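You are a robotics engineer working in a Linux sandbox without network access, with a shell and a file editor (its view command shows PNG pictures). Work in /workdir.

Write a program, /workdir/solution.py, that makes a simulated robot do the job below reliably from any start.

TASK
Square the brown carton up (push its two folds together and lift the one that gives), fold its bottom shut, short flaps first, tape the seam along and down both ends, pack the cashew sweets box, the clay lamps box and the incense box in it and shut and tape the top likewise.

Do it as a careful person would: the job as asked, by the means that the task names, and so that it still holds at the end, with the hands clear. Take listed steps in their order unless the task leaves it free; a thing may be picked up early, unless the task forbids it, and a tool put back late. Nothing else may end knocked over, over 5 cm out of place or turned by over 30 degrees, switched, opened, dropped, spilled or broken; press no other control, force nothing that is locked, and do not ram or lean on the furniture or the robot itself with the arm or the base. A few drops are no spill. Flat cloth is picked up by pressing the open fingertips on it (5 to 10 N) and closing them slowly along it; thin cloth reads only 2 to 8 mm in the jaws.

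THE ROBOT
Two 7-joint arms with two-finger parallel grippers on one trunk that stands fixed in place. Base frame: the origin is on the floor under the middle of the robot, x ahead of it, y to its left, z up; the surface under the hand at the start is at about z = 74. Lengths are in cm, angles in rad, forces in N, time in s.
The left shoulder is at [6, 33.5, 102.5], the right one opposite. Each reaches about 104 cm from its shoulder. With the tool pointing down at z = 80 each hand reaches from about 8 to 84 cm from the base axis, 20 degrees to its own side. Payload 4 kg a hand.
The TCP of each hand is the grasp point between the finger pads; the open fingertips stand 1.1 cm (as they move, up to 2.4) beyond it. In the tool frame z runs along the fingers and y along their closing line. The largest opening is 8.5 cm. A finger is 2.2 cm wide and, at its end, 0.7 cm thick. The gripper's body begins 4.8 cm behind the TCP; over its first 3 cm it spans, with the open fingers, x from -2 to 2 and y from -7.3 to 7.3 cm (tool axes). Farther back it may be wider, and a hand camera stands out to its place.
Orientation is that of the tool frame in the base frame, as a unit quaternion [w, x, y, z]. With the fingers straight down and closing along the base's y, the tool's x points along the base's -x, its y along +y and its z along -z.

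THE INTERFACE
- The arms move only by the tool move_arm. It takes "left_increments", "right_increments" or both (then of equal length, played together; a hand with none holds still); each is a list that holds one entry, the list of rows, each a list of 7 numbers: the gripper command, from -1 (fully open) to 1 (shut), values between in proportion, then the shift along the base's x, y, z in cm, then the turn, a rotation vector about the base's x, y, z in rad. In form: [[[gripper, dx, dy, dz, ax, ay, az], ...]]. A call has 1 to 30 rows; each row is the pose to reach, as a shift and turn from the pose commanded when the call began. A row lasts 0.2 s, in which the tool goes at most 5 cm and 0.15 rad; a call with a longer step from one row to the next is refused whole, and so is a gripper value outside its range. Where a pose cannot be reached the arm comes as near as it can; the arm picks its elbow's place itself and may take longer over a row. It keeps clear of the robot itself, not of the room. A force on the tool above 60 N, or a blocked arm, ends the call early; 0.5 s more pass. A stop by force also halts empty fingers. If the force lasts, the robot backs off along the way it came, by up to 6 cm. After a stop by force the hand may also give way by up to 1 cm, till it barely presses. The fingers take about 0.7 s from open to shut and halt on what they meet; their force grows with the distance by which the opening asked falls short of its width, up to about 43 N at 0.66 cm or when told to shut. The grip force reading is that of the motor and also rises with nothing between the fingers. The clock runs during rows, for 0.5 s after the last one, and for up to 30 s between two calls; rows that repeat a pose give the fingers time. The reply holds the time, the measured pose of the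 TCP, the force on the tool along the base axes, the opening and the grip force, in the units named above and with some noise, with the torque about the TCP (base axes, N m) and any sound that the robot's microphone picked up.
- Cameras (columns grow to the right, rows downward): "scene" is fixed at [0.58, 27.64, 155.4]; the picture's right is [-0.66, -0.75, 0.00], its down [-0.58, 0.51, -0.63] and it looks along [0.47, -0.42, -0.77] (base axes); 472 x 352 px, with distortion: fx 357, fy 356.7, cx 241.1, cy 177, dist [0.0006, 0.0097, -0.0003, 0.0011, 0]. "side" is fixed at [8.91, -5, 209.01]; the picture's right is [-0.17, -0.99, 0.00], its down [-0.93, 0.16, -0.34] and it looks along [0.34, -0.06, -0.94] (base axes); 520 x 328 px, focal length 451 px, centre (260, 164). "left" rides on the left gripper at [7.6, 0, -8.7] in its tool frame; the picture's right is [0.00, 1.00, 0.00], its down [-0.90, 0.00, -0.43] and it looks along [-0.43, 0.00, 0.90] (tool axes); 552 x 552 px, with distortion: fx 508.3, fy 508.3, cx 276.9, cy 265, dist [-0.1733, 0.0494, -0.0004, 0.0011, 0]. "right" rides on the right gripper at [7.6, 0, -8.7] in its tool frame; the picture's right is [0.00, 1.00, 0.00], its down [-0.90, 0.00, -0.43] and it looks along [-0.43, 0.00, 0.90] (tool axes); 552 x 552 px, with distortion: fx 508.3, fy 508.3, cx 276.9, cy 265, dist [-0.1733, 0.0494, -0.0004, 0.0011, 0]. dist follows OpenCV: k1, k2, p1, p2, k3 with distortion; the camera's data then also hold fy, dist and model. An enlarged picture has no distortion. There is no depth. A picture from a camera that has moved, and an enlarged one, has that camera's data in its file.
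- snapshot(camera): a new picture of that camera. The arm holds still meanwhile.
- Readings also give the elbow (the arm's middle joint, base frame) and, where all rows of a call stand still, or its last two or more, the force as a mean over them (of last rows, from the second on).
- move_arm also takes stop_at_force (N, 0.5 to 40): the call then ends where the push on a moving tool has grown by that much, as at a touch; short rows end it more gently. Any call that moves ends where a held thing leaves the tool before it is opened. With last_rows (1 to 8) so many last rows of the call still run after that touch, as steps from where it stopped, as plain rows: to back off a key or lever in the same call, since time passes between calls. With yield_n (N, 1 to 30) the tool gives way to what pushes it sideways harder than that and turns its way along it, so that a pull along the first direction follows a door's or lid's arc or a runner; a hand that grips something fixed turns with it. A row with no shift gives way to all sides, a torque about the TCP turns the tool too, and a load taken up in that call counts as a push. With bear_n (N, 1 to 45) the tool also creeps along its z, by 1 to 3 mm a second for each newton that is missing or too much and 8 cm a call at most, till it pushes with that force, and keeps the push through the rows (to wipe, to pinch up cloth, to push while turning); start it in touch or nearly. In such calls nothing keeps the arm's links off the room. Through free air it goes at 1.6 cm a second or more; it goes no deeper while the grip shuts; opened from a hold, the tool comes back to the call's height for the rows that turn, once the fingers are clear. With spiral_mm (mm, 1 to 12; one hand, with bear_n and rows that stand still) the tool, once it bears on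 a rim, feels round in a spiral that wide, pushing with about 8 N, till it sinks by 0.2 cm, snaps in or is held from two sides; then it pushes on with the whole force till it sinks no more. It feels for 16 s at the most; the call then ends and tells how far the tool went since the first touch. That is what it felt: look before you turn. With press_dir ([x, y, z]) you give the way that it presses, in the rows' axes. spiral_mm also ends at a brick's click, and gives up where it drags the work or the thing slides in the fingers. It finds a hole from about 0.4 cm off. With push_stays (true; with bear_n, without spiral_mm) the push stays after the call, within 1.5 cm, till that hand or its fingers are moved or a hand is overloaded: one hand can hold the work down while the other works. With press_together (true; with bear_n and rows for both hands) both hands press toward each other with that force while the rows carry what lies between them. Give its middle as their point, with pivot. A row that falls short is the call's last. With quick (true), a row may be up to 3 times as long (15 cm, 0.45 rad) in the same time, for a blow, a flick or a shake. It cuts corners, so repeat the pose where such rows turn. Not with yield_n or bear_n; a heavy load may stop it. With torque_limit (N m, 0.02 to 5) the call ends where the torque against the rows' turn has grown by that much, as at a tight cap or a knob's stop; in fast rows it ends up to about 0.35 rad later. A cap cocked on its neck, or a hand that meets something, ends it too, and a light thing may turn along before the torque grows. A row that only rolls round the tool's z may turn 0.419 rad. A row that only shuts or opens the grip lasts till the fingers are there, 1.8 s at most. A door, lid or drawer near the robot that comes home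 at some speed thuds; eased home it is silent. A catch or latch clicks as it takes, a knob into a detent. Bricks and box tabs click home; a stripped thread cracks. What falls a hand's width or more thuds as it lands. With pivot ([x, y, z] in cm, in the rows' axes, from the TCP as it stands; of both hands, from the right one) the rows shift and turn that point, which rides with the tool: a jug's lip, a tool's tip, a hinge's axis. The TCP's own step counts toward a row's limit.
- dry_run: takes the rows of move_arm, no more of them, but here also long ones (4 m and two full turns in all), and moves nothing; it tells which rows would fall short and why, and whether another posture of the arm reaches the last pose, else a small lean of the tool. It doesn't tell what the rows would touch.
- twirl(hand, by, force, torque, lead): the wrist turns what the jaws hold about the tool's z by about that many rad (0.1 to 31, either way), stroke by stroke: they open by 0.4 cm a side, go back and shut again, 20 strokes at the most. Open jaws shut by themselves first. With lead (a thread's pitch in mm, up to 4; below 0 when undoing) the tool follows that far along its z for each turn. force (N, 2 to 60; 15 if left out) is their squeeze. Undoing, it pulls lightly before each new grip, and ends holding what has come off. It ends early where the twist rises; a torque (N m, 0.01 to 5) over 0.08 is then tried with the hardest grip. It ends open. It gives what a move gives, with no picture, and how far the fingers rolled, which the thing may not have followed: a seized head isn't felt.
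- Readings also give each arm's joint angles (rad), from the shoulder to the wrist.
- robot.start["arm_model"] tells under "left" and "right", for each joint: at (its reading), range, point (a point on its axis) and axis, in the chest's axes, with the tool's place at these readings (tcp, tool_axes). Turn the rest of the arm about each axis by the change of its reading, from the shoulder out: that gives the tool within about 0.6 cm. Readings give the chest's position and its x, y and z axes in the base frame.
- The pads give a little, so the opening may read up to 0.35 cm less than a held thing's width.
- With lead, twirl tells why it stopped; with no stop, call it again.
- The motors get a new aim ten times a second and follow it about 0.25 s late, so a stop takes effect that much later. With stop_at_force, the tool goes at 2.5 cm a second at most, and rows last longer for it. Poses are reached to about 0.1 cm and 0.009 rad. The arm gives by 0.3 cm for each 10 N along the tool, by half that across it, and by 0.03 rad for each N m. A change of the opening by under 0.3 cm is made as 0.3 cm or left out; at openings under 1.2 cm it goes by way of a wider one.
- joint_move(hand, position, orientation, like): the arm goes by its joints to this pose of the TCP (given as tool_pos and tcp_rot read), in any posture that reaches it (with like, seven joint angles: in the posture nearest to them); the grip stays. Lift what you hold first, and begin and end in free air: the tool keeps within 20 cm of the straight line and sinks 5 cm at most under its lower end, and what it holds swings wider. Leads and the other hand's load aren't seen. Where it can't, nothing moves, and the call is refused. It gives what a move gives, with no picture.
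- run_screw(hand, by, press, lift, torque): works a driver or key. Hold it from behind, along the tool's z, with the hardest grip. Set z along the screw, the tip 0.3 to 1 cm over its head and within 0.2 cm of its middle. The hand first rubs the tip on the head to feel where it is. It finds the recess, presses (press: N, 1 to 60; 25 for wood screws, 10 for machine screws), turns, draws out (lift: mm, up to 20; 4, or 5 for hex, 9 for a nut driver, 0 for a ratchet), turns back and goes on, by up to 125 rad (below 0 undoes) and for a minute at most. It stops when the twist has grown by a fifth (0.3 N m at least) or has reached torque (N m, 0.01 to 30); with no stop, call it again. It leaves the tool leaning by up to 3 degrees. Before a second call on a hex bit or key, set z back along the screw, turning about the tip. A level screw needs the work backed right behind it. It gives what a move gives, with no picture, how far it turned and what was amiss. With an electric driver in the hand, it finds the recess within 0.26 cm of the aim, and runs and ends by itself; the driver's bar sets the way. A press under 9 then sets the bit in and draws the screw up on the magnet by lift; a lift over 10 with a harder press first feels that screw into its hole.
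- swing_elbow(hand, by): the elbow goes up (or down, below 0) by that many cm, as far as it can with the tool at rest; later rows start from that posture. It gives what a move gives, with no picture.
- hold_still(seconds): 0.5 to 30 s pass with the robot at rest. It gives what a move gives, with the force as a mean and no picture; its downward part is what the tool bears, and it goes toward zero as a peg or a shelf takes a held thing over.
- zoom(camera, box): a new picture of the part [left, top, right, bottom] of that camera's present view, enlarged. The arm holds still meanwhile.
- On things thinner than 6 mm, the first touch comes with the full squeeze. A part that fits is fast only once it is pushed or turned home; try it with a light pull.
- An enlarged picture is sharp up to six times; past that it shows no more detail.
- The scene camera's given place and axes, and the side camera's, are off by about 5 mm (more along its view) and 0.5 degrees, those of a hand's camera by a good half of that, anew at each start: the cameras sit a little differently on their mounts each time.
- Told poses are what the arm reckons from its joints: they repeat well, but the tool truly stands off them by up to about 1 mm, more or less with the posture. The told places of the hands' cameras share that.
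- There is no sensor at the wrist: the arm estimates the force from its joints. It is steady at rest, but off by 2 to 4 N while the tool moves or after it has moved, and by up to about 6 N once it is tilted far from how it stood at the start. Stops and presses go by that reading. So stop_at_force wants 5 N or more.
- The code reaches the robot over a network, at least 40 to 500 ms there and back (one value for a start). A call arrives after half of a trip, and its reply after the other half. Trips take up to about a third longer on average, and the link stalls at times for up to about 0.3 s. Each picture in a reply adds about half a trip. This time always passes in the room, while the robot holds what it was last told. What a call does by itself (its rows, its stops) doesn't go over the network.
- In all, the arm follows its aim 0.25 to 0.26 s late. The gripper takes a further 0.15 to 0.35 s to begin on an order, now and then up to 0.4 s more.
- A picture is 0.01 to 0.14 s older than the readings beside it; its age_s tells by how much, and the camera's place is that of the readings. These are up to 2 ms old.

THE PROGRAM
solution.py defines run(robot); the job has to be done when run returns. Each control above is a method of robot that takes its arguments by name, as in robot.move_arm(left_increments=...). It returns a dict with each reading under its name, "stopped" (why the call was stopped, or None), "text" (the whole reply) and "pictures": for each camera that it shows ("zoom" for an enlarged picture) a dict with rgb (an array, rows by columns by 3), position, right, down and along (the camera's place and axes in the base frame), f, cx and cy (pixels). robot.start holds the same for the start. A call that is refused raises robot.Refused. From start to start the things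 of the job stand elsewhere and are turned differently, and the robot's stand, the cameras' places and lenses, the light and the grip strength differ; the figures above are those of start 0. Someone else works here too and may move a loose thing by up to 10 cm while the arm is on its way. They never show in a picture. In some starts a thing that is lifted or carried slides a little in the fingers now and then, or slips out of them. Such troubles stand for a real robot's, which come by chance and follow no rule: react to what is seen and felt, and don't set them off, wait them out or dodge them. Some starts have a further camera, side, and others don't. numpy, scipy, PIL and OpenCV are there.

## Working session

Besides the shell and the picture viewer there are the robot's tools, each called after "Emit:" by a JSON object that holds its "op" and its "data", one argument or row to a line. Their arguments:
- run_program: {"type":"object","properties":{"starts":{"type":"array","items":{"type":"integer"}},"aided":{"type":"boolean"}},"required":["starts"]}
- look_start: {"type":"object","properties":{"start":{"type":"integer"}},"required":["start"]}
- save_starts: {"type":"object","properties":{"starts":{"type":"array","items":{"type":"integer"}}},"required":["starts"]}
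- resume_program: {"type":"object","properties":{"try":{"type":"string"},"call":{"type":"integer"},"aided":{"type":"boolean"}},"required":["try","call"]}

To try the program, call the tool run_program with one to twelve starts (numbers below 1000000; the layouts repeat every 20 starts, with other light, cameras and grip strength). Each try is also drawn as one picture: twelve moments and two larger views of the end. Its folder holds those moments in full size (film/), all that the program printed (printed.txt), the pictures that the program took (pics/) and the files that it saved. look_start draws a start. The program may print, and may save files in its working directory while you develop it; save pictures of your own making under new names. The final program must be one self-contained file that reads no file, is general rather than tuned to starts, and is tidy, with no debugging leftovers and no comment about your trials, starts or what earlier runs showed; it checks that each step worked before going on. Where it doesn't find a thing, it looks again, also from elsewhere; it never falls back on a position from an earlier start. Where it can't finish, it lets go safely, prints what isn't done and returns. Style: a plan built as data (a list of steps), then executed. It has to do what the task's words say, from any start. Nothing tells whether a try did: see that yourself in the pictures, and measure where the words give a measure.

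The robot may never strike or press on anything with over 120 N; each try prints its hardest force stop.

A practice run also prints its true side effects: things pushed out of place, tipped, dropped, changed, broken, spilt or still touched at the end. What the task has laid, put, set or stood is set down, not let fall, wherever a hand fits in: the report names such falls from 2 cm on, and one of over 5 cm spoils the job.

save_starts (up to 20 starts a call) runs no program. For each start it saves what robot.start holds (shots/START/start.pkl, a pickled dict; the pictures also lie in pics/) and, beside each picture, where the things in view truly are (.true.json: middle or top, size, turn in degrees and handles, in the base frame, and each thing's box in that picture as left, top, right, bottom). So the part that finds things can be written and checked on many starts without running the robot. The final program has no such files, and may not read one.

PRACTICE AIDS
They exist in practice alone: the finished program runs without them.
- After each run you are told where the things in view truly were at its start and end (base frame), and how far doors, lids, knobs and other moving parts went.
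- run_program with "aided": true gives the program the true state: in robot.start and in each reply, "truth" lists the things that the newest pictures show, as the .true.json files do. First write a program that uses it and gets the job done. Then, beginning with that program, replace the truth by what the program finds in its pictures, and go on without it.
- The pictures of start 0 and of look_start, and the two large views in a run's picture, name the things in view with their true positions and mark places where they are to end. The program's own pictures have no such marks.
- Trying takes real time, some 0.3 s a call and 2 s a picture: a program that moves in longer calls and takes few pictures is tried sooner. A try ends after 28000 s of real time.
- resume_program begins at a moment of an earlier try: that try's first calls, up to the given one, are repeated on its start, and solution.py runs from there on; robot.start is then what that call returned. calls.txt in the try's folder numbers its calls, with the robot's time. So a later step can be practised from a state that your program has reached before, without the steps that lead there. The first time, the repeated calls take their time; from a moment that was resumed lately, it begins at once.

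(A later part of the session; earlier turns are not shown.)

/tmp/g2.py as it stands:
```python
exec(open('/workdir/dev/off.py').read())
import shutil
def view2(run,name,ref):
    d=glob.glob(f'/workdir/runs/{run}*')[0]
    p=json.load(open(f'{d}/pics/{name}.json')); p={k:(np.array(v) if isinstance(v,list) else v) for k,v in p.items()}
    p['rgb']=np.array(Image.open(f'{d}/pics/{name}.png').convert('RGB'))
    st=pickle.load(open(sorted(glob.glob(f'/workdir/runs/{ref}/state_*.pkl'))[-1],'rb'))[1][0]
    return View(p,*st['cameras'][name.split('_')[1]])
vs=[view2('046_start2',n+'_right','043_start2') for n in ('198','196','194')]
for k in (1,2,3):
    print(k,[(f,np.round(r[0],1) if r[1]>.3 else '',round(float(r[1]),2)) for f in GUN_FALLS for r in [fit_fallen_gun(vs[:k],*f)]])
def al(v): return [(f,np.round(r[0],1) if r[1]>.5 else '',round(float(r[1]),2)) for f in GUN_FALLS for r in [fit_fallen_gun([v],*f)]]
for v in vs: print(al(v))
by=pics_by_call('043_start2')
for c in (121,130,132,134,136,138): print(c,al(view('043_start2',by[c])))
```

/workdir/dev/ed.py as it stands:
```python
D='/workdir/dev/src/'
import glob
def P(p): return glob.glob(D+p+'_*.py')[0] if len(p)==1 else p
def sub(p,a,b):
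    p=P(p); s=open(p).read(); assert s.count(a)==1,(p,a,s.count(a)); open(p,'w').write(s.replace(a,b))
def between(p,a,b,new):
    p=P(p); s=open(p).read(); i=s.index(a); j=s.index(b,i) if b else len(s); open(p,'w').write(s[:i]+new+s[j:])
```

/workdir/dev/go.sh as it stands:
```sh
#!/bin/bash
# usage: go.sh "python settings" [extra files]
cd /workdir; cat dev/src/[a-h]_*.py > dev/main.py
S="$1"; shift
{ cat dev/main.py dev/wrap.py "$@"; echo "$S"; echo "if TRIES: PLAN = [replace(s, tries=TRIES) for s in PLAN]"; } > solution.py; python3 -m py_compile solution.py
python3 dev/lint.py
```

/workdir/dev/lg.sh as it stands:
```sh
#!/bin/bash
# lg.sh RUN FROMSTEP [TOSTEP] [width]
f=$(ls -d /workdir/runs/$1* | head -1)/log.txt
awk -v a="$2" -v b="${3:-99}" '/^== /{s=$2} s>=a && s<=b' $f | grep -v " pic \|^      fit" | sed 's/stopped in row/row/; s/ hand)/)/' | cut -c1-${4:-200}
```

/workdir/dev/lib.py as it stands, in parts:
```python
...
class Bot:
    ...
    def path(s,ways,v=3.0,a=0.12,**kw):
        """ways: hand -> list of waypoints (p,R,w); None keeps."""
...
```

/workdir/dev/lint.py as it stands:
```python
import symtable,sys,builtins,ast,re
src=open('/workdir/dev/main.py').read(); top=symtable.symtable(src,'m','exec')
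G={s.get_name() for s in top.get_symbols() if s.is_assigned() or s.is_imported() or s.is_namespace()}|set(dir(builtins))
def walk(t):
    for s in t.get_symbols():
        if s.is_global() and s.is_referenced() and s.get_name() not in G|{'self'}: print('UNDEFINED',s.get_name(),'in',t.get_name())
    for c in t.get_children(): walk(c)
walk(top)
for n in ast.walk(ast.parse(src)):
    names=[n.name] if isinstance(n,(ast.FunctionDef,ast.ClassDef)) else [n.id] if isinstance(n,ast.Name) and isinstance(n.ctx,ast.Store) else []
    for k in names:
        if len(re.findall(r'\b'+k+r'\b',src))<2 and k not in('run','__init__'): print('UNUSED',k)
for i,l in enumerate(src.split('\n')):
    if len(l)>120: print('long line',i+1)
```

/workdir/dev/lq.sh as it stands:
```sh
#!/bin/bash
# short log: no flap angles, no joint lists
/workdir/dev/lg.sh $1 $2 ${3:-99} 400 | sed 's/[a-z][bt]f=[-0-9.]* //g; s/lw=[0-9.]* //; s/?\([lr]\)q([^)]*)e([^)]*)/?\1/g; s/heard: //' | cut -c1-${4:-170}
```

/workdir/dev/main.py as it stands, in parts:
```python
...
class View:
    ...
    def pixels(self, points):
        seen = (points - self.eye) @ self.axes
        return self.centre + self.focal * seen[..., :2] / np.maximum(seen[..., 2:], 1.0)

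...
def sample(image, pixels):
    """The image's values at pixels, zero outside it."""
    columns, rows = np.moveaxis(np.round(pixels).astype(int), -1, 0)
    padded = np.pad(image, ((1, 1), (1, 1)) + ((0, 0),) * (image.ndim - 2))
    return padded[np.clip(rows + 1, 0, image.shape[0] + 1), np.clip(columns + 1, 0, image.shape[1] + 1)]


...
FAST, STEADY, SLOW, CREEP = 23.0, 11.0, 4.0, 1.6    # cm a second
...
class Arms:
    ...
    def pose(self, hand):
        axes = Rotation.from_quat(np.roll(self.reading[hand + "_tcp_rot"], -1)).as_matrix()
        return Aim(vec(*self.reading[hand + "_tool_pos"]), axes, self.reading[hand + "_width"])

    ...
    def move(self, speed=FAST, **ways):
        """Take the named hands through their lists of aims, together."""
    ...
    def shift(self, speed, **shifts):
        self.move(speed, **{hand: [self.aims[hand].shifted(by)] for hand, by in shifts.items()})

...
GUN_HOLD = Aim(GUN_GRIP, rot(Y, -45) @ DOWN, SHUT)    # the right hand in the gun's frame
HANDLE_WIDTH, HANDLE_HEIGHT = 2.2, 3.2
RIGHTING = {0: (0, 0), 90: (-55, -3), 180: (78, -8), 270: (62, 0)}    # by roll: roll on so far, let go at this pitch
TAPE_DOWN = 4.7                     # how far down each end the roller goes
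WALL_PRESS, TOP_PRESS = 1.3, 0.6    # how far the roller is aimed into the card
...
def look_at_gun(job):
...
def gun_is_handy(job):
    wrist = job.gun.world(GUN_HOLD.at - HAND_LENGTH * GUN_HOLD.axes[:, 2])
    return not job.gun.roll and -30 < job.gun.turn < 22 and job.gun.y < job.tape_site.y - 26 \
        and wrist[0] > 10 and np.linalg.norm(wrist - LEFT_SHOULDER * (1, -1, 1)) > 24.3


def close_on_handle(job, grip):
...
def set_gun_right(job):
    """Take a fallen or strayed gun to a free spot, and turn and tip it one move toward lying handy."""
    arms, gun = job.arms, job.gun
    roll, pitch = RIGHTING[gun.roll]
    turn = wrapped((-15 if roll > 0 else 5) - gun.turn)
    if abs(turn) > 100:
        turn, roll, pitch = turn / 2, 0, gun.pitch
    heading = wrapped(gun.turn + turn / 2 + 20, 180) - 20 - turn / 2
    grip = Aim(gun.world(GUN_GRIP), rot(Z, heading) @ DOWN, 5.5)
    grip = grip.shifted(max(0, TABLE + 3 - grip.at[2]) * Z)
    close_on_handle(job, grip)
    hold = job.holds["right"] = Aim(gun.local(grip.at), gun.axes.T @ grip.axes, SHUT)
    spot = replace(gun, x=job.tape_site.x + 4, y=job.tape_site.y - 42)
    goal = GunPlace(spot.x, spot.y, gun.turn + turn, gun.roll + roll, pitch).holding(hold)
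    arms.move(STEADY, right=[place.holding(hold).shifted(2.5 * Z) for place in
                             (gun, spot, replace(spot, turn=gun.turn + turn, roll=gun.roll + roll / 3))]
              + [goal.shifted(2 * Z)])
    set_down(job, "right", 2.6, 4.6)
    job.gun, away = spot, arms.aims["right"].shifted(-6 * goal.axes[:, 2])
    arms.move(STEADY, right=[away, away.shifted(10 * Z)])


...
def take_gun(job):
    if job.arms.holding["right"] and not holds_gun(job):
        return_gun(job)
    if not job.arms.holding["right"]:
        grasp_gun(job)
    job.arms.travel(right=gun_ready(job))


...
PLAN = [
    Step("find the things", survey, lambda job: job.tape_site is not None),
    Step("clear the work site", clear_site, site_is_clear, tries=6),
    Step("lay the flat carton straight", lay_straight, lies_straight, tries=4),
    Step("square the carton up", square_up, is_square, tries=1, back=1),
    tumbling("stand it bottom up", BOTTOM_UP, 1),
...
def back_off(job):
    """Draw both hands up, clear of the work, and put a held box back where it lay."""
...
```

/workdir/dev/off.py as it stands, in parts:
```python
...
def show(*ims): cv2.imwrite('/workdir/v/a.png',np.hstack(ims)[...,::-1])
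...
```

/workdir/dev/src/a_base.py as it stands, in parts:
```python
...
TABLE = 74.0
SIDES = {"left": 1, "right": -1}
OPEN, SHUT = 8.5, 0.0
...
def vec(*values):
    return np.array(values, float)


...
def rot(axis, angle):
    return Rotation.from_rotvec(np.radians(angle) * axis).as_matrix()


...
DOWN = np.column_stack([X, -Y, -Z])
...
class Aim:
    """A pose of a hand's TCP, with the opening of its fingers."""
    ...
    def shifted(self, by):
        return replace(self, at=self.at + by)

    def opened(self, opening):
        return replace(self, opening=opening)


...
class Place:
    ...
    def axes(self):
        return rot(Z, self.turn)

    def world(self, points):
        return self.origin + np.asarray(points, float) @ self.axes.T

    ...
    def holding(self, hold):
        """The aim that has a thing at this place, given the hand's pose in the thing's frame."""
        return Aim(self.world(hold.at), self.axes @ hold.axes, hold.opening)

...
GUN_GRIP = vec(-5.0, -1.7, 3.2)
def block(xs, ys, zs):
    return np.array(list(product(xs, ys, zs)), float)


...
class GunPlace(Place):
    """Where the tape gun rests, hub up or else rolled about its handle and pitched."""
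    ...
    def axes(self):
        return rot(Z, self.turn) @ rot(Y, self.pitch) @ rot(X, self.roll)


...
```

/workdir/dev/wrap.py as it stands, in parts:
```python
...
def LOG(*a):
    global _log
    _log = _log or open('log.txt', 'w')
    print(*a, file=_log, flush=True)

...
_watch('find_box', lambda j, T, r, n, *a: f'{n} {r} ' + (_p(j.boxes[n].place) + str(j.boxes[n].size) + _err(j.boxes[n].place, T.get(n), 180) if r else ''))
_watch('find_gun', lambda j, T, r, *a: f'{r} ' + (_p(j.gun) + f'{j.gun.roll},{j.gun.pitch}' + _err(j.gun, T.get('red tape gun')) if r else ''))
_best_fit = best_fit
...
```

```bash
cd /workdir/dev; cat > /tmp/x.py <<'E'
def resync(job):
    job.arms.aims={h: job.arms.pose(h) for h in SIDES}; job.gun_home=job.gun=GunPlace(job.gun.x,job.gun.y,job.gun.turn)
def probe(job):
    arms=job.arms
    for ang,h in ((-80,20),(88,14),(-88,24),(-75,17),(88,22),(None,0)):
        for _ in range(6):
            try:
                look_at_gun(job); t=job.robot.truth['red tape gun']; LOG('   TRUE',t['centre'],t['yaw'],t['tilt'],job.gun)
                if gun_is_handy(job): break
                set_gun_right(job)
            except Trouble as e: LOG('TROUBLE',e); back_off(job)
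        if ang is None or not gun_is_handy(job): break
        grip=Aim(job.gun.world(GUN_GRIP),rot(Z,job.gun.turn)@DOWN,5.5)
        try:
            close_on_handle(job,grip)
            a=Aim(vec(50,-60,TABLE+h),rot(Z,-25 if ang>0 else 50)@rot(X,ang)@DOWN,SHUT)
            arms.move(STEADY,right=[grip.opened(SHUT).shifted(14*Z),a.shifted(3*Z),a]); arms.holding['right']=None
            arms.move(right=[a.opened(8).shifted(-8*a.axes[:,2])]); arms.shift(STEADY,right=12*Z)
        except Trouble as e: LOG('TROUBLE',e); arms.holding['right']=None
        LOG('DROPPED')
    take_gun(job)
PLAN[7]=replace(PLAN[7],act=probe)
E
./go.sh "RESUME=('043_start2',119); LAST=8; TRIES=1; HOOK=resync" /tmp/x.py
```

```text
(no output)
```

Emit:
{"op": "resume_program", "data": {
  "try": "046_start2",
  "call": 166,
  "aided": true
}}

```text
start 2: the program ran to its end; ended at 372 s after 43 calls; force stops 0; side effects: none; picture: runs/047_start2/film.png
truly, at the start (base frame, cm): brown carton middle [45.9, -14.9, 74.2], turned -92.0 degrees; cashew sweets box middle [41.8, 14.9, 75.7], turned -55.0 degrees; brown carton inside top [41.5, -14.7, 82.8], turned -92.0 degrees; clay lamps box middle [57.6, 9.3, 75.9], turned -94.0 degrees; incense box middle [73.8, 2.5, 75.2], turned -87.0 degrees; brown carton back top flap middle [54.8, -32.1, 75.2], turned to 0.0 degrees (shut 90.0, open 0.0); brown carton back wall middle [45.4, -31.8, 75.2], turned to 178.0 degrees (shut 90.0, open 0.0); brown carton back bottom flap middle [36.0, -31.6, 75.2], turned to 0.0 degrees (shut 90.0, open 0.0); red tape gun middle [53.9, -55.6, 76.9], turned 10.0 degrees; brown carton front top flap middle [55.3, -15.1, 74.2], turned to 0.0 degrees (shut 90.0, open 0.0);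 brown carton left top flap middle [55.0, -11.6, 74.9], turned to 0.0 degrees (shut 90.0, open 0.0); brown carton left wall middle [46.0, -11.3, 74.9], turned to 2.0 degrees (shut 90.0, open 0.0); brown carton front bottom flap middle [36.5, -14.6, 74.2], turned to 0.0 degrees (shut 90.0, open 0.0); brown carton left bottom flap middle [37.0, -11.1, 74.9], turned to 0.0 degrees (shut 90.0, open 0.0)
truly, at the end (base frame, cm): brown carton middle [42.3, -10.6, 87.6], turned -147.0 degrees; cashew sweets box middle [42.3, 22.0, 75.7], turned 0.0 degrees; brown carton inside top [47.0, -17.9, 92.1], turned -147.0 degrees; clay lamps box middle [60.5, 22.0, 75.9], turned 0.0 degrees; incense box middle [69.4, 31.1, 75.2], turned 0.0 degrees; brown carton back bottom flap middle [50.0, -22.5, 95.6], turned to 48.4 degrees (shut 90.0, open 0.0); brown carton back wall middle [51.7, -25.2, 87.6], turned to 90.0 degrees (shut 90.0, open 0.0); brown carton left bottom flap middle [53.6, -13.7, 92.5], turned to 87.2 degrees (shut 90.0, open 0.0); brown carton front bottom flap middle [44.1, -13.4, 95.5], turned to 49.6 degrees (shut 90.0, open 0.0); brown carton left wall middle [57.3, -11.3, 87.6], turned to 90.0 degrees (shut 90.0, open 0.0); red tape gun middle [71.3, -33.3, 76.7], turned -37.0 degrees; brown carton right bottom flap middle [40.4, -22.2, 92.5], turned to 87.3 degrees (shut 90.0, open 0.0); brown carton back top flap middle [51.7, -25.2, 78.3], turned to 0.4 degrees (shut 90.0, open 0.0); brown carton left top flap middle [57.3, -11.3, 78.7], turned to -0.0 degrees (shut 90.0, open 0.0); brown carton right wall middle [36.8, -24.5, 87.6], turned to 90.0 degrees (shut 90.0, open 0.0); carton leaflet middle [92.2, -15.4, 87.3], turned -100.0 degrees
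truly, parts that move: brown carton back top flap turns from 90 (shut) to 0 (open) degrees: 0 at the start, 0 to 0.4 on the way, 0.4 at the end; brown carton back wall turns from 90 (shut) to 0 (open) degrees: 178 at the start, 90 to 178 on the way, 90 at the end; brown carton back bottom flap turns from 90 (shut) to 0 (open) degrees: 0 at the start, 0 to 48.4 on the way, 48.4 at the end; brown carton front top flap turns from 90 (shut) to 0 (open) degrees: 0 at the start, 0 to 0.1 on the way, 0.1 at the end; brown carton left top flap turns from 90 (shut) to 0 (open) degrees: 0 at the start, 0 to 0 on the way, -0 at the end; brown carton left wall turns from 90 (shut) to 0 (open) degrees: 2 at the start, 2 to 90 on the way, 90 at the end; brown carton front bottom flap turns from 90 (shut) to 0 (open) degrees: 0 at the start, 0 to 49.6 on the way, 49.6 at the end; brown carton left bottom flap turns from 90 (shut) to 0 (open) degrees: 0 at the start, 0 to 87.2 on the way, 87.2 at the end
take the tape gun for the bottom: the fingers met something above the tape gun's handle
FAILED step 7 take the tape gun for the bottom at call 162, 371.6 s
```

```bash
cd /workdir/dev; ./lq.sh 047_start2 0 99 200 | sed 's/| C([^ ]* \?//' | grep -v "close_on_handle:126[01]\b" | cut -c1-190; grep -E "fit fallen" ../runs/047_start2/log.txt | awk '$NF>0.4' | cut -c1-100
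```

```text
== 7 take the tape gun for the bottom
120 310s travel:516 R(54.0,-56.5,100.8)F(0,1,1)w8.5 ?r
   seen find_gun False 
122 311s travel:516 R(44.9,-55.0,118.9)F(0,1,0)w8.5 
   seen find_gun True (70.3,-33.8,-33.5)180,0 err(-0.09,0.12,-0.5)
124 314s travel:516 R(70.7,-33.0,100.8)F(0,1,-0)w8.5 
   seen find_gun True (70.3,-33.9,-34.2)180,0 err(-0.07,-0.08,-0.2)
   TRUE [70.4, -33.8, 76.7] -34.0 176 GunPlace(x=np.float64(70.33227989302588), y=np.float64(-33.87848394327145), turn=np.float64(-34.202559156212146), roll=180, pitch=0)
126 316s close_on_handle:1269 R(67.2,-29.6,82.5)F(-0,-1,1)w5.5 
127 318s close_on_handle:1270 R(67.1,-29.6,81.4)F(-1,0,2)w5.5 ! row 5 (right): TOUCH
TROUBLE the fingers met something above the tape gun's handle
128 320s back_off:1495 L(50.8,-2.7,117.7)F(-0,0,2)w8.5 R(67.1,-29.6,101.9)F(0,-0,0)w5.5 
129 322s elbow:556 R(67.2,-29.6,101.9)F(-1,-0,1)w5.5 e(36,-36,131)
130 323s back_off:1495 L(50.8,-2.7,117.8)F(0,0,2)w8.5 R(67.2,-29.7,103.9)F(0,1,-1)w5.5 
131 324s elbow:556 R(67.2,-29.7,104.0)F(1,-1,1)w5.5 e(36,-33,132)
132 325s travel:516 R(70.8,-33.3,100.9)F(1,0,0)w8.5 
   seen find_gun True (70.5,-33.8,-34.5)180,0 err(0.13,-0.10,0.5)
   TRUE [70.4, -33.7, 76.7] -35.0 176 GunPlace(x=np.float64(70.52773861937742), y=np.float64(-33.795253284560374), turn=np.float64(-34.50439486966047), roll=180, pitch=0)
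134 328s close_on_handle:1269 R(67.5,-29.6,82.5)F(0,-0,2)w5.5 
135 329s close_on_handle:1270 R(67.4,-29.6,81.4)F(-0,-0,1)w5.5 ! row 5 (right): TOUCH
TROUBLE the fingers met something above the tape gun's handle
136 332s back_off:1495 L(50.8,-2.7,117.8)F(0,-0,2)w8.5 R(67.4,-29.5,103.9)F(-0,-0,-0)w5.5 
137 333s travel:516 R(70.9,-33.1,100.9)F(0,1,1)w8.5 
   seen find_gun True (70.5,-33.8,-34.6)180,0 err(0.11,-0.08,0.4)
   TRUE [70.4, -33.7, 76.7] -35.0 176 GunPlace(x=np.float64(70.50839315789872), y=np.float64(-33.783354145843134), turn=np.float64(-34.59784503872578), roll=180, pitch=0)
139 336s close_on_handle:1269 R(67.4,-29.5,82.5)F(-1,0,0)w5.5 
140 337s close_on_handle:1270 R(67.4,-29.5,81.4)F(1,0,2)w5.5 ! row 5 (right): TOUCH
TROUBLE the fingers met something above the tape gun's handle
141 340s back_off:1495 L(50.8,-2.7,117.8)F(-0,-0,2)w8.5 R(67.3,-29.5,103.9)F(0,0,0)w5.5 
142 341s travel:516 R(70.9,-33.1,100.9)F(1,0,-0)w8.5 
   seen find_gun True (70.5,-33.8,-34.9)180,0 err(0.02,-0.07,0.1)
   TRUE [70.5, -33.7, 76.7] -35.0 176 GunPlace(x=np.float64(70.52157535249412), y=np.float64(-33.76712628224867), turn=np.float64(-34.8898246508881), roll=180, pitch=0)
144 344s close_on_handle:1269 R(67.5,-29.5,82.5)F(0,0,1)w5.5 
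145 345s close_on_handle:1270 R(67.4,-29.5,81.4)F(-1,1,2)w5.6 ! row 5 (right): TOUCH
TROUBLE the fingers met something above the tape gun's handle
146 348s back_off:1495 L(50.8,-2.7,117.7)F(0,-0,2)w8.5 R(67.4,-29.5,103.9)F(1,-0,0)w5.5 
147 349s travel:516 R(70.8,-33.0,100.8)F(0,1,0)w8.5 
   seen find_gun True (70.5,-33.8,-35.1)180,0 err(0.04,-0.08,-0.1)
   TRUE [70.5, -33.7, 76.7] -35.0 176 GunPlace(x=np.float64(70.54237489853413), y=np.float64(-33.78284980444765), turn=np.float64(-35.07174813235514), roll=180, pitch=0)
149 351s close_on_handle:1269 R(67.5,-29.4,82.5)F(-1,-0,0)w5.5 
150 353s close_on_handle:1270 R(67.4,-29.5,81.4)F(0,1,2)w5.6 ! row 5 (right): TOUCH
TROUBLE the fingers met something above the tape gun's handle
151 356s back_off:1495 L(50.8,-2.7,117.8)F(-1,-0,2)w8.5 R(67.4,-29.4,103.9)F(-0,-0,-1)w5.5 
152 357s travel:516 R(70.8,-33.0,100.8)F(1,0,0)w8.5 
   seen find_gun True (70.5,-33.8,-35.3)180,0 err(0.04,-0.07,-0.3)
   TRUE [70.5, -33.7, 76.7] -35.0 176 GunPlace(x=np.float64(70.54055965109347), y=np.float64(-33.76903893330713), turn=np.float64(-35.25465105730842), roll=180, pitch=0)
154 360s close_on_handle:1269 R(67.4,-29.5,82.4)F(-1,-0,0)w5.5 
155 361s close_on_handle:1270 R(67.4,-29.4,81.4)F(-0,-1,2)w5.6 ! row 5 (right): TOUCH
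TROUBLE the fingers met something above the tape gun's handle
156 364s back_off:1495 L(50.8,-2.7,117.8)F(-1,-0,1)w8.5 R(67.4,-29.4,103.9)F(-2,-1,0)w5.5 
157 365s travel:516 R(71.0,-33.0,100.8)F(1,-1,-0)w8.5 
   seen find_gun True (70.6,-33.8,-35.4)180,0 err(0.07,-0.06,-0.4)
159 367s close_on_handle:1269 R(67.6,-29.5,82.5)F(-0,-1,1)w5.5 
   MOVED rtg (70.5,-33.7,76.7) (71.3,-33.3,76.7) -37.0 176
160 369s close_on_handle:1270 R(67.5,-29.5,81.3)F(1,-1,0)w5.5 ! row 5 (right): TOUCH
161 372s back_off:1495 L(50.8,-2.7,117.8)F(-1,-0,1)w8.5 R(67.5,-29.4,104.0)F(-0,0,-0)w5.5 
      fit fallen (180, 0) [ 70.31 -33.78 326.54] 0.61
      fit fallen (180, 0) [ 70.33 -33.88 325.8 ] 0.78
      fit fallen (180, 0) [ 70.53 -33.8  325.5 ] 0.78
      fit fallen (180, 0) [ 70.51 -33.78 325.4 ] 0.77
      fit fallen (180, 0) [ 70.52 -33.77 325.11] 0.79
      fit fallen (180, 0) [ 70.54 -33.78 324.93] 0.79
      fit fallen (180, 0) [ 70.54 -33.77 324.75] 0.78
      fit fallen (180, 0) [ 70.57 -33.76 324.63] 0.78
```

View /workdir/runs/047_start2/film.png

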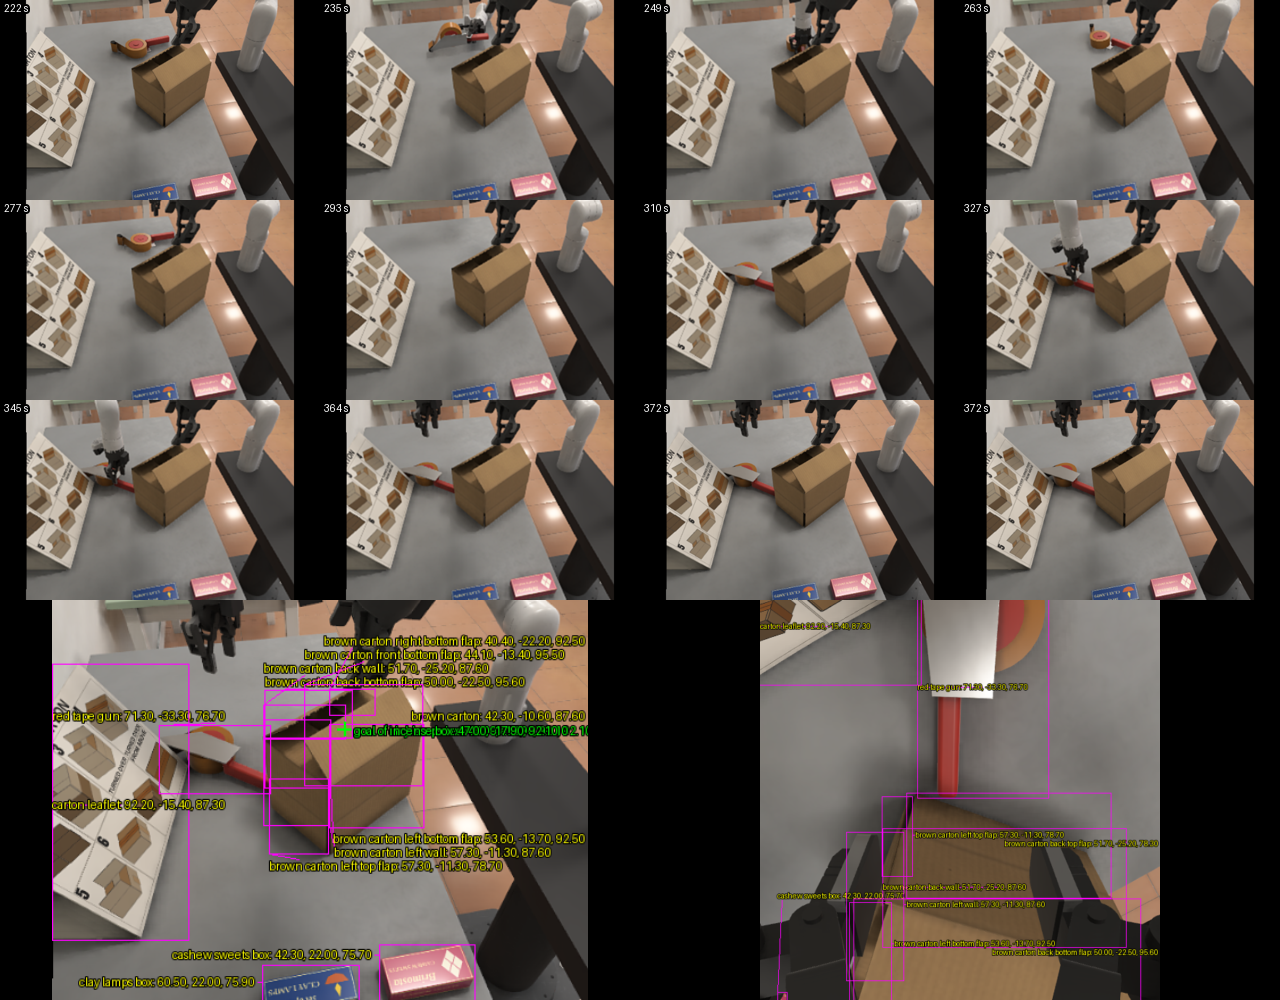

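```bash
cd /workdir/dev; sed -i '/^vs=/,$d' /tmp/g2.py; cp /tmp/g2.py /tmp/g3.py; cat >> /tmp/g3.py <<'E'
names=[f.split('/')[-1][:-5] for f in sorted(glob.glob('/workdir/runs/047_start2/pics/*_right.json'))]
print(names)
v=view2('047_start2',names[-5],'043_start2')
g=GunPlace(70.52,-33.77,-35,180,0)
xs=np.arange(-18,18,0.04); ys=np.arange(-10,10,0.04)
P=g.world(block(xs,ys,[0])).reshape(len(xs),len(ys),3).transpose(1,0,2)
im=(sample(v.rgb,v.pixels(P))*130).clip(0,255).astype(np.uint8).copy()
for x in range(-16,17,2):
    cv2.line(im,(int((x+18)/.04),0),(int((x+18)/.04),500),(0,255,0) if x else (255,255,0),1); cv2.putText(im,str(x),(int((x+18)/.04),12),0,.4,(255,255,255))
cv2.line(im,(0,250),(900,250),(255,255,0),1)
show(im)
E
python3 /tmp/g3.py
```

```text
['203_right', '206_right', '208_right', '210_right', '218_right', '224_right', '229_right', '235_right', '240_right', '246_right']
```

View /workdir/v/a.png

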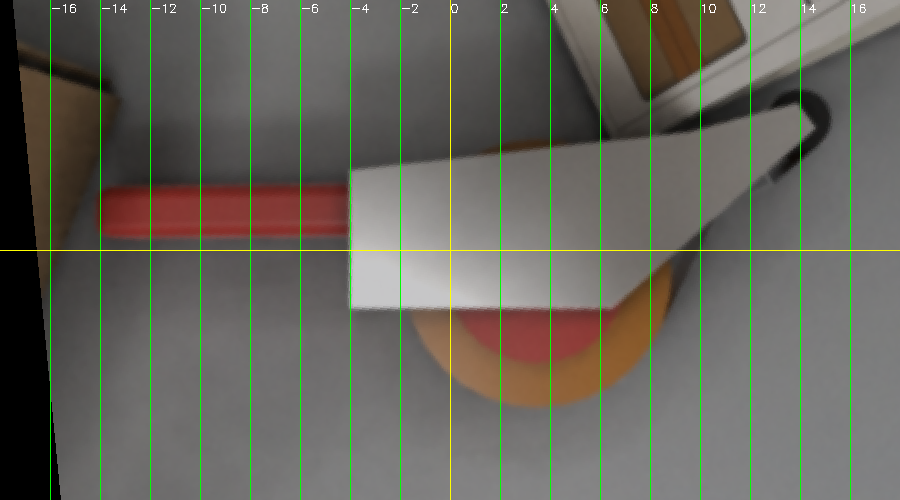

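```bash
cd /workdir/dev; cat > /tmp/e.py <<'E'
import sys; sys.path.insert(0,'/workdir/dev')
from ed import *
sub('g','grip = Aim(gun.world(GUN_GRIP), rot(Z, heading) @ DOWN, 5.5)','grip = Aim(gun.world(BEHIND_PLATE), rot(Z, heading) @ DOWN, 5.5)')
sub('g','''HANDLE_WIDTH, HANDLE_HEIGHT = 2.2, 3.2
''','''HANDLE_WIDTH, HANDLE_HEIGHT = 2.2, 3.2
BEHIND_PLATE = GUN_GRIP - 1.2 * X   # where the fingers clear the side plate, whichever way up the gun is
''')
E
python3 /tmp/e.py; ./go.sh "RESUME=('043_start2',119); LAST=8; TRIES=1; HOOK=resync" /tmp/x.py
```

```text
(no output)
```

Emit:
{"op": "resume_program", "data": {
  "try": "046_start2",
  "call": 166,
  "aided": true
}}

```text
start 2: the program ran to its end; ended at 365 s after 33 calls; force stops 0; side effects: gift tape gun is still touched; picture: runs/048_start2/film.png
truly, at the start (base frame, cm): brown carton middle [45.9, -14.9, 74.2], turned -92.0 degrees; cashew sweets box middle [41.8, 14.9, 75.7], turned -55.0 degrees; brown carton inside top [41.5, -14.7, 82.8], turned -92.0 degrees; clay lamps box middle [57.6, 9.3, 75.9], turned -94.0 degrees; incense box middle [73.8, 2.5, 75.2], turned -87.0 degrees; brown carton back top flap middle [54.8, -32.1, 75.2], turned to 0.0 degrees (shut 90.0, open 0.0); brown carton back wall middle [45.4, -31.8, 75.2], turned to 178.0 degrees (shut 90.0, open 0.0); brown carton back bottom flap middle [36.0, -31.6, 75.2], turned to 0.0 degrees (shut 90.0, open 0.0); red tape gun middle [53.9, -55.6, 76.9], turned 10.0 degrees; brown carton front top flap middle [55.3, -15.1, 74.2], turned to 0.0 degrees (shut 90.0, open 0.0); brown carton left top flap middle [55.0, -11.6, 74.9], turned to 0.0 degrees (shut 90.0, open 0.0); brown carton left wall middle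 [46.0, -11.3, 74.9], turned to 2.0 degrees (shut 90.0, open 0.0); brown carton front bottom flap middle [36.5, -14.6, 74.2], turned to 0.0 degrees (shut 90.0, open 0.0); brown carton left bottom flap middle [37.0, -11.1, 74.9], turned to 0.0 degrees (shut 90.0, open 0.0)
truly, at the end (base frame, cm): brown carton middle [42.3, -10.6, 87.6], turned -147.0 degrees; cashew sweets box middle [42.3, 22.0, 75.7], turned 0.0 degrees; brown carton inside top [47.0, -17.9, 92.1], turned -147.0 degrees; clay lamps box middle [60.5, 22.0, 75.9], turned 0.0 degrees; incense box middle [69.4, 31.1, 75.2], turned 0.0 degrees; red tape gun middle [52.9, -57.7, 80.6], turned -6.0 degrees; brown carton front bottom flap middle [44.1, -13.4, 95.5], turned to 49.6 degrees (shut 90.0, open 0.0); brown carton left bottom flap middle [53.6, -13.7, 92.5], turned to 87.2 degrees (shut 90.0, open 0.0); brown carton back bottom flap middle [50.0, -22.5, 95.6], turned to 48.4 degrees (shut 90.0, open 0.0); brown carton left wall middle [57.3, -11.3, 87.6], turned to 90.0 degrees (shut 90.0, open 0.0); brown carton right bottom flap middle [40.4, -22.2, 92.5], turned to 87.3 degrees (shut 90.0, open 0.0); brown carton back wall middle [51.7, -25.2, 87.6], turned to 90.0 degrees (shut 90.0, open 0.0); brown carton back top flap middle [51.7, -25.2, 78.3], turned to 0.4 degrees (shut 90.0, open 0.0); brown carton right wall middle [36.8, -24.5, 87.6], turned to 90.0 degrees (shut 90.0, open 0.0); brown carton right top flap middle [36.7, -24.5, 78.7], turned to -0.0 degrees (shut 90.0, open 0.0); brown carton left top flap middle [57.3, -11.3, 78.7], turned to -0.0 degrees (shut 90.0, open 0.0)
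truly, parts that move: brown carton back top flap turns from 90 (shut) to 0 (open) degrees: 0 at the start, 0 to 0.4 on the way, 0.4 at the end; brown carton back wall turns from 90 (shut) to 0 (open) degrees: 178 at the start, 90 to 178 on the way, 90 at the end; brown carton back bottom flap turns from 90 (shut) to 0 (open) degrees: 0 at the start, 0 to 48.4 on the way, 48.4 at the end; brown carton front top flap turns from 90 (shut) to 0 (open) degrees: 0 at the start, 0 to 0.1 on the way, 0.1 at the end; brown carton left top flap turns from 90 (shut) to 0 (open) degrees: 0 at the start, 0 to 0 on the way, -0 at the end; brown carton left wall turns from 90 (shut) to 0 (open) degrees: 2 at the start, 2 to 90 on the way, 90 at the end; brown carton front bottom flap turns from 90 (shut) to 0 (open) degrees: 0 at the start, 0 to 49.6 on the way, 49.6 at the end; brown carton left bottom flap turns from 90 (shut) to 0 (open) degrees: 0 at the start, 0 to 87.2 on the way, 87.2 at the end
take the tape gun for the bottom: the right hand cannot reach
take the tape gun for the bottom: the right hand cannot reach
FAILED step 7 take the tape gun for the bottom at call 152, 364.5 s
```

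```bash
cd /workdir/dev; ./lg.sh 048_start2 0 99 400 | sed 's/| C([^ ]* \?//; s/[a-z][bt]f=[-0-9.]* \?//g; s/lw=[0-9.]* //' | cut -c1-230; grep -E "fit fallen" ../runs/048_start2/log.txt | awk '$NF>0.4' | cut -c1-100
```

```text
== 7 take the tape gun for the bottom
120 310s travel:516 R(54.0,-56.5,100.8)F(0,1,1)w8.5 | C(42.3,-10.6,87.6)-147,90 ?rq(-1.3,0.6,-1.0,1.6,0.3,0.8,0.5)e(11,-54,138)
   seen find_gun False 
122 311s travel:516 R(44.9,-55.0,118.8)F(0,1,0)w8.5 | C(42.3,-10.6,87.6)-147,90
   seen find_gun False 
124 315s travel:516 R(60.5,-22.6,112.2)F(1,1,1)w8.5 | C(42.3,-10.6,87.6)-147,90
125 316s elbow:556 R(60.5,-22.6,112.2)F(1,0,0)w8.5 | C(42.3,-10.6,87.6)-147,90 e(21,-33,142)
126 317s travel:516 R(62.4,-18.4,111.3)F(0,3,0)w8.5 | C(42.3,-10.6,87.6)-147,90
   seen find_gun True (70.2,-34.0,-36.4)180,0 err(-0.15,-0.21,-2.4)
128 320s travel:516 R(70.7,-33.4,100.9)F(0,0,0)w8.5 | C(42.3,-10.6,87.6)-147,90
   seen find_gun True (70.6,-33.6,-34.9)180,0 err(0.04,-0.07,0.1)
   TRUE [70.6, -33.5, 76.7] -35.0 175 GunPlace(x=np.float64(70.63548973487175), y=np.float64(-33.56660253446199), turn=np.float64(-34.93192545715107), roll=180, pitch=0)
130 323s close_on_handle:1270 R(66.6,-28.7,82.5)F(0,0,0)w5.5 | C(42.3,-10.6,87.6)-147,90
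131 326s close_on_handle:1271 R(66.6,-28.6,77.0)F(1,-0,1)w5.5 | C(42.3,-10.6,87.6)-147,90
132 327s close_on_handle:1273 R(66.6,-28.6,77.0)F(-0,0,2)w2.2 | C(42.3,-10.6,87.6)-147,90
   HELD rtg (6.3,1.7,2.2) 111
133 333s set_gun_right:1294 R(45.7,-55.8,83.0)F(-1,3,-1)w2.2 | C(42.3,-10.6,87.6)-147,90 ?rq(-1.5,1.5,-1.1,1.2,0.1,1.4,0.5)e(10,-75,106)
134 336s elbow:556 R(45.7,-55.7,82.9)F(-2,3,-2)w2.2 | C(42.3,-10.6,87.6)-147,90 e(25,-68,117) ?rq(-1.1,1.2,-0.1,1.2,-0.7,1.7,1.2)e(25,-68,117)
135 337s set_gun_right:1294 R(45.8,-55.7,83.0)F(-1,3,1)w2.2 | C(42.3,-10.6,87.6)-147,90 ?rq(-1.1,1.3,-0.1,1.2,-0.8,1.8,1.2)e(24,-69,114)
136 339s set_down:900 R(45.8,-55.7,81.5)F(-2,4,1)w2.2 | C(42.3,-10.6,87.6)-147,90 ?rq(-1.1,1.3,-0.1,1.1,-0.8,1.8,1.2)e(24,-70,112) ! row 6 (right): TOUCH
137 340s set_down:902 R(45.7,-55.7,81.6)F(-3,3,3)w4.6 | C(42.3,-10.6,87.6)-147,90 ?rq(-1.1,1.3,-0.1,1.1,-0.8,1.8,1.2)e(24,-70,112)
   MOVED rtg (52.1,-56.8,79.8) (46.3,-57.9,78.8) 0.0 90
138 342s set_gun_right:1299 R(44.0,-61.3,92.8)F(-2,4,4)w4.6 | C(42.3,-10.6,87.6)-147,90 ?rq(-1.2,1.2,-0.2,1.0,-0.7,1.9,1.0)e(20,-70,118)
139 346s travel:516 R(51.3,-59.3,100.9)F(-0,-0,-0)w8.5 | C(42.3,-10.6,87.6)-147,90
   seen find_gun True (46.2,-60.9,1.5)270,-21 err(-0.14,-2.99,1.5)
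141 348s travel:516 R(45.4,-60.9,100.9)F(1,2,2)w8.5 | C(42.3,-10.6,87.6)-147,90
   seen find_gun True (46.2,-60.9,1.6)270,-21 err(-0.07,-2.98,1.6)
   TRUE [46.3, -57.9, 78.8] 0.0 90 GunPlace(x=np.float64(46.23060443063937), y=np.float64(-60.88259185275032), turn=np.float64(1.5975536958585508), roll=270, pitch=-21)
143 350s close_on_handle:1270 R(39.7,-57.8,83.9)F(-0,0,0)w5.5 | C(42.3,-10.6,87.6)-147,90
144 353s close_on_handle:1271 R(39.7,-57.9,78.3)F(-1,-1,2)w5.5 | C(42.3,-10.6,87.6)-147,90
145 355s close_on_handle:1273 R(39.7,-57.9,78.3)F(-1,-1,3)w3.4 | C(42.3,-10.6,87.6)-147,90
   HELD rtg (7.0,-0.0,1.3) 29
146 358s set_gun_right:1294 R(45.0,-58.4,82.1)F(-3,2,-2)w3.4 | C(42.3,-10.6,87.6)-147,90 ?rq(-1.0,1.4,-0.3,0.7,-0.3,2.0,0.7)e(29,-67,111)
147 360s set_down:900 R(45.0,-58.4,81.0)F(-1,2,1)w3.4 | C(42.3,-10.6,87.6)-147,90 ?rq(-1.0,1.4,-0.3,0.7,-0.3,2.0,0.8)e(29,-68,110) ! row 5 (right): TOUCH
148 361s set_down:902 R(45.0,-58.4,80.9)F(-2,2,2)w4.7 | C(42.3,-10.6,87.6)-147,90 ?rq(-1.0,1.4,-0.3,0.7,-0.3,2.0,0.7)e(29,-68,110)
   MOVED rtg (51.8,-57.6,78.8) (52.2,-58.4,79.1) -2.0 20
149 363s set_gun_right:1299 R(45.3,-60.6,82.0)F(-2,1,2)w4.7 | C(42.3,-10.6,87.6)-147,90 ?rq(-1.0,1.5,-0.6,0.6,-0.0,2.1,0.6)e(26,-70,106) ! right hand out of reach, approached as far as the arm can: row 2 (row 2: joint 6 at its end
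TROUBLE the right hand cannot reach
   MOVED rtg (52.2,-58.4,79.1) (52.6,-58.0,80.0) -4.0 27
150 364s back_off:1496 L(50.8,-2.7,117.7)F(-0,1,2)w8.5 R(45.4,-60.7,84.3)F(-3,2,0)w4.7 | C(42.3,-10.6,87.6)-147,90 ?rq(-1.1,1.4,-0.7,0.6,-0.1,2.1,0.6)e(26,-70,108) ! right hand out of reach, approached as far as the arm can: row 2
   MOVED rtg (52.6,-58.0,80.0) (52.9,-57.7,80.6) -6.0 32
151 364s back_off:1496 L(50.8,-2.6,117.7)F(-0,1,2)w8.5 R(45.3,-60.8,85.9)F(-2,2,1)w4.7 | C(42.3,-10.6,87.6)-147,90 ?rq(-1.1,1.4,-0.9,0.6,0.1,2.0,0.5)e(24,-71,108) ! right hand out of reach, approached as far as the arm can: row 1 
      fit fallen (180, 0) [ 70.28 -33.77 326.48] 0.59
      fit fallen (180, 0) [ 70.25 -34.01 323.57] 0.65
      fit fallen (180, 0) [ 70.64 -33.57 325.07] 0.63
      fit fallen (270, -21) [ 46.16 -60.89 361.54] 0.65
      fit fallen (270, 48) [ 47.35 -61.07 367.15] 0.44
      fit fallen (90, -7) [ 46.64 -54.88 358.83] 0.54
      fit fallen (270, -21) [ 46.23 -60.88 361.6 ] 0.66
```

View /workdir/runs/048_start2/film.png

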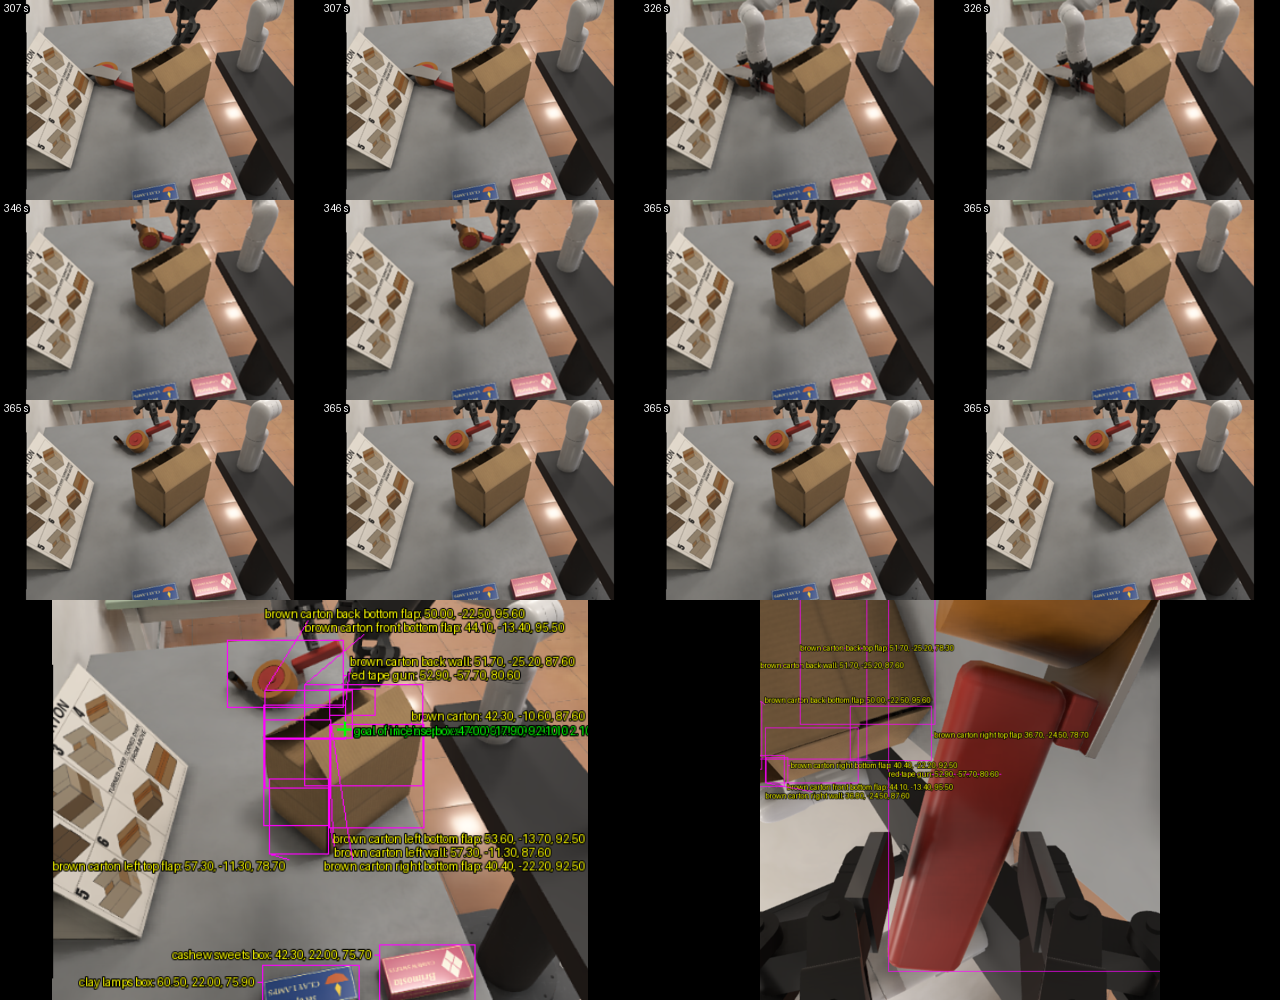

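```bash
cd /workdir/dev; cat > /tmp/e.py <<'E'
import sys; sys.path.insert(0,'/workdir/dev')
from ed import *
sub('g','''    grip = Aim(gun.world(BEHIND_PLATE), rot(Z, heading) @ DOWN, 5.5)
''','''    lean = rot(rot(Z, gun.turn) @ Y, min(gun.pitch, 0) - 10)
    grip = Aim(gun.world(BEHIND_PLATE), lean @ rot(Z, heading) @ DOWN, 5.5)
''')
E
python3 /tmp/e.py; ./go.sh "RESUME=('043_start2',119); LAST=8; TRIES=1; HOOK=resync" /tmp/x.py
cat > lz.sh <<'E'
#!/bin/bash
/workdir/dev/lq.sh $1 $2 ${3:-99} 400 | sed 's/ | C([^ ]*//; s/np.float64(\([-0-9]*\.[0-9]\)[0-9]*)/\1/g; s/F([^)]*)//g' | cut -c1-${4:-150}
E
chmod +x lz.sh
```

```text
(no output)
```

Emit:
{"op": "resume_program", "data": {
  "try": "046_start2",
  "call": 166,
  "aided": true
}}

```text
start 2: the program ran to its end; ended at 399 s after 52 calls; force stops 0; side effects: none; picture: runs/049_start2/film.png
truly, at the start (base frame, cm): brown carton middle [45.9, -14.9, 74.2], turned -92.0 degrees; cashew sweets box middle [41.8, 14.9, 75.7], turned -55.0 degrees; brown carton inside top [41.5, -14.7, 82.8], turned -92.0 degrees; clay lamps box middle [57.6, 9.3, 75.9], turned -94.0 degrees; incense box middle [73.8, 2.5, 75.2], turned -87.0 degrees; brown carton back top flap middle [54.8, -32.1, 75.2], turned to 0.0 degrees (shut 90.0, open 0.0); brown carton back wall middle [45.4, -31.8, 75.2], turned to 178.0 degrees (shut 90.0, open 0.0); brown carton back bottom flap middle [36.0, -31.6, 75.2], turned to 0.0 degrees (shut 90.0, open 0.0); red tape gun middle [53.9, -55.6, 76.9], turned 10.0 degrees; brown carton front top flap middle [55.3, -15.1, 74.2], turned to 0.0 degrees (shut 90.0, open 0.0); brown carton left top flap middle [55.0, -11.6, 74.9], turned to 0.0 degrees (shut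 90.0, open 0.0); brown carton left wall middle [46.0, -11.3, 74.9], turned to 2.0 degrees (shut 90.0, open 0.0); brown carton front bottom flap middle [36.5, -14.6, 74.2], turned to 0.0 degrees (shut 90.0, open 0.0); brown carton left bottom flap middle [37.0, -11.1, 74.9], turned to 0.0 degrees (shut 90.0, open 0.0)
truly, at the end (base frame, cm): brown carton middle [42.3, -10.6, 87.6], turned -147.0 degrees; cashew sweets box middle [42.3, 22.0, 75.7], turned 0.0 degrees; brown carton inside top [47.0, -17.9, 92.1], turned -147.0 degrees; clay lamps box middle [60.5, 22.0, 75.9], turned 0.0 degrees; incense box middle [69.4, 31.1, 75.2], turned 0.0 degrees; brown carton front bottom flap middle [44.1, -13.4, 95.5], turned to 49.6 degrees (shut 90.0, open 0.0); red tape gun middle [45.6, -57.6, 78.8], turned -3.0 degrees; brown carton left bottom flap middle [53.6, -13.7, 92.5], turned to 87.2 degrees (shut 90.0, open 0.0); brown carton back bottom flap middle [50.0, -22.5, 95.6], turned to 48.4 degrees (shut 90.0, open 0.0); brown carton left wall middle [57.3, -11.3, 87.6], turned to 90.0 degrees (shut 90.0, open 0.0); brown carton right bottom flap middle [40.4, -22.2, 92.5], turned to 87.3 degrees (shut 90.0, open 0.0); brown carton right wall middle [36.8, -24.5, 87.6], turned to 90.0 degrees (shut 90.0, open 0.0); brown carton back wall middle [51.7, -25.2, 87.6], turned to 90.0 degrees (shut 90.0, open 0.0); brown carton left top flap middle [57.3, -11.3, 78.7], turned to -0.0 degrees (shut 90.0, open 0.0); brown carton right top flap middle [36.7, -24.5, 78.7], turned to -0.0 degrees (shut 90.0, open 0.0); brown carton front top flap middle [42.3, -10.6, 78.3], turned to 0.1 degrees (shut 90.0, open 0.0)
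truly, parts that move: brown carton back top flap turns from 90 (shut) to 0 (open) degrees: 0 at the start, 0 to 0.4 on the way, 0.4 at the end; brown carton back wall turns from 90 (shut) to 0 (open) degrees: 178 at the start, 90 to 178 on the way, 90 at the end; brown carton back bottom flap turns from 90 (shut) to 0 (open) degrees: 0 at the start, 0 to 48.4 on the way, 48.4 at the end; brown carton front top flap turns from 90 (shut) to 0 (open) degrees: 0 at the start, 0 to 0.1 on the way, 0.1 at the end; brown carton left top flap turns from 90 (shut) to 0 (open) degrees: 0 at the start, 0 to 0 on the way, -0 at the end; brown carton left wall turns from 90 (shut) to 0 (open) degrees: 2 at the start, 2 to 90 on the way, 90 at the end; brown carton front bottom flap turns from 90 (shut) to 0 (open) degrees: 0 at the start, 0 to 49.6 on the way, 49.6 at the end; brown carton left bottom flap turns from 90 (shut) to 0 (open) degrees: 0 at the start, 0 to 87.2 on the way, 87.2 at the end
take the tape gun for the bottom: the fingers met something above the tape gun's handle
FAILED step 7 take the tape gun for the bottom at call 171, 399.2 s
```

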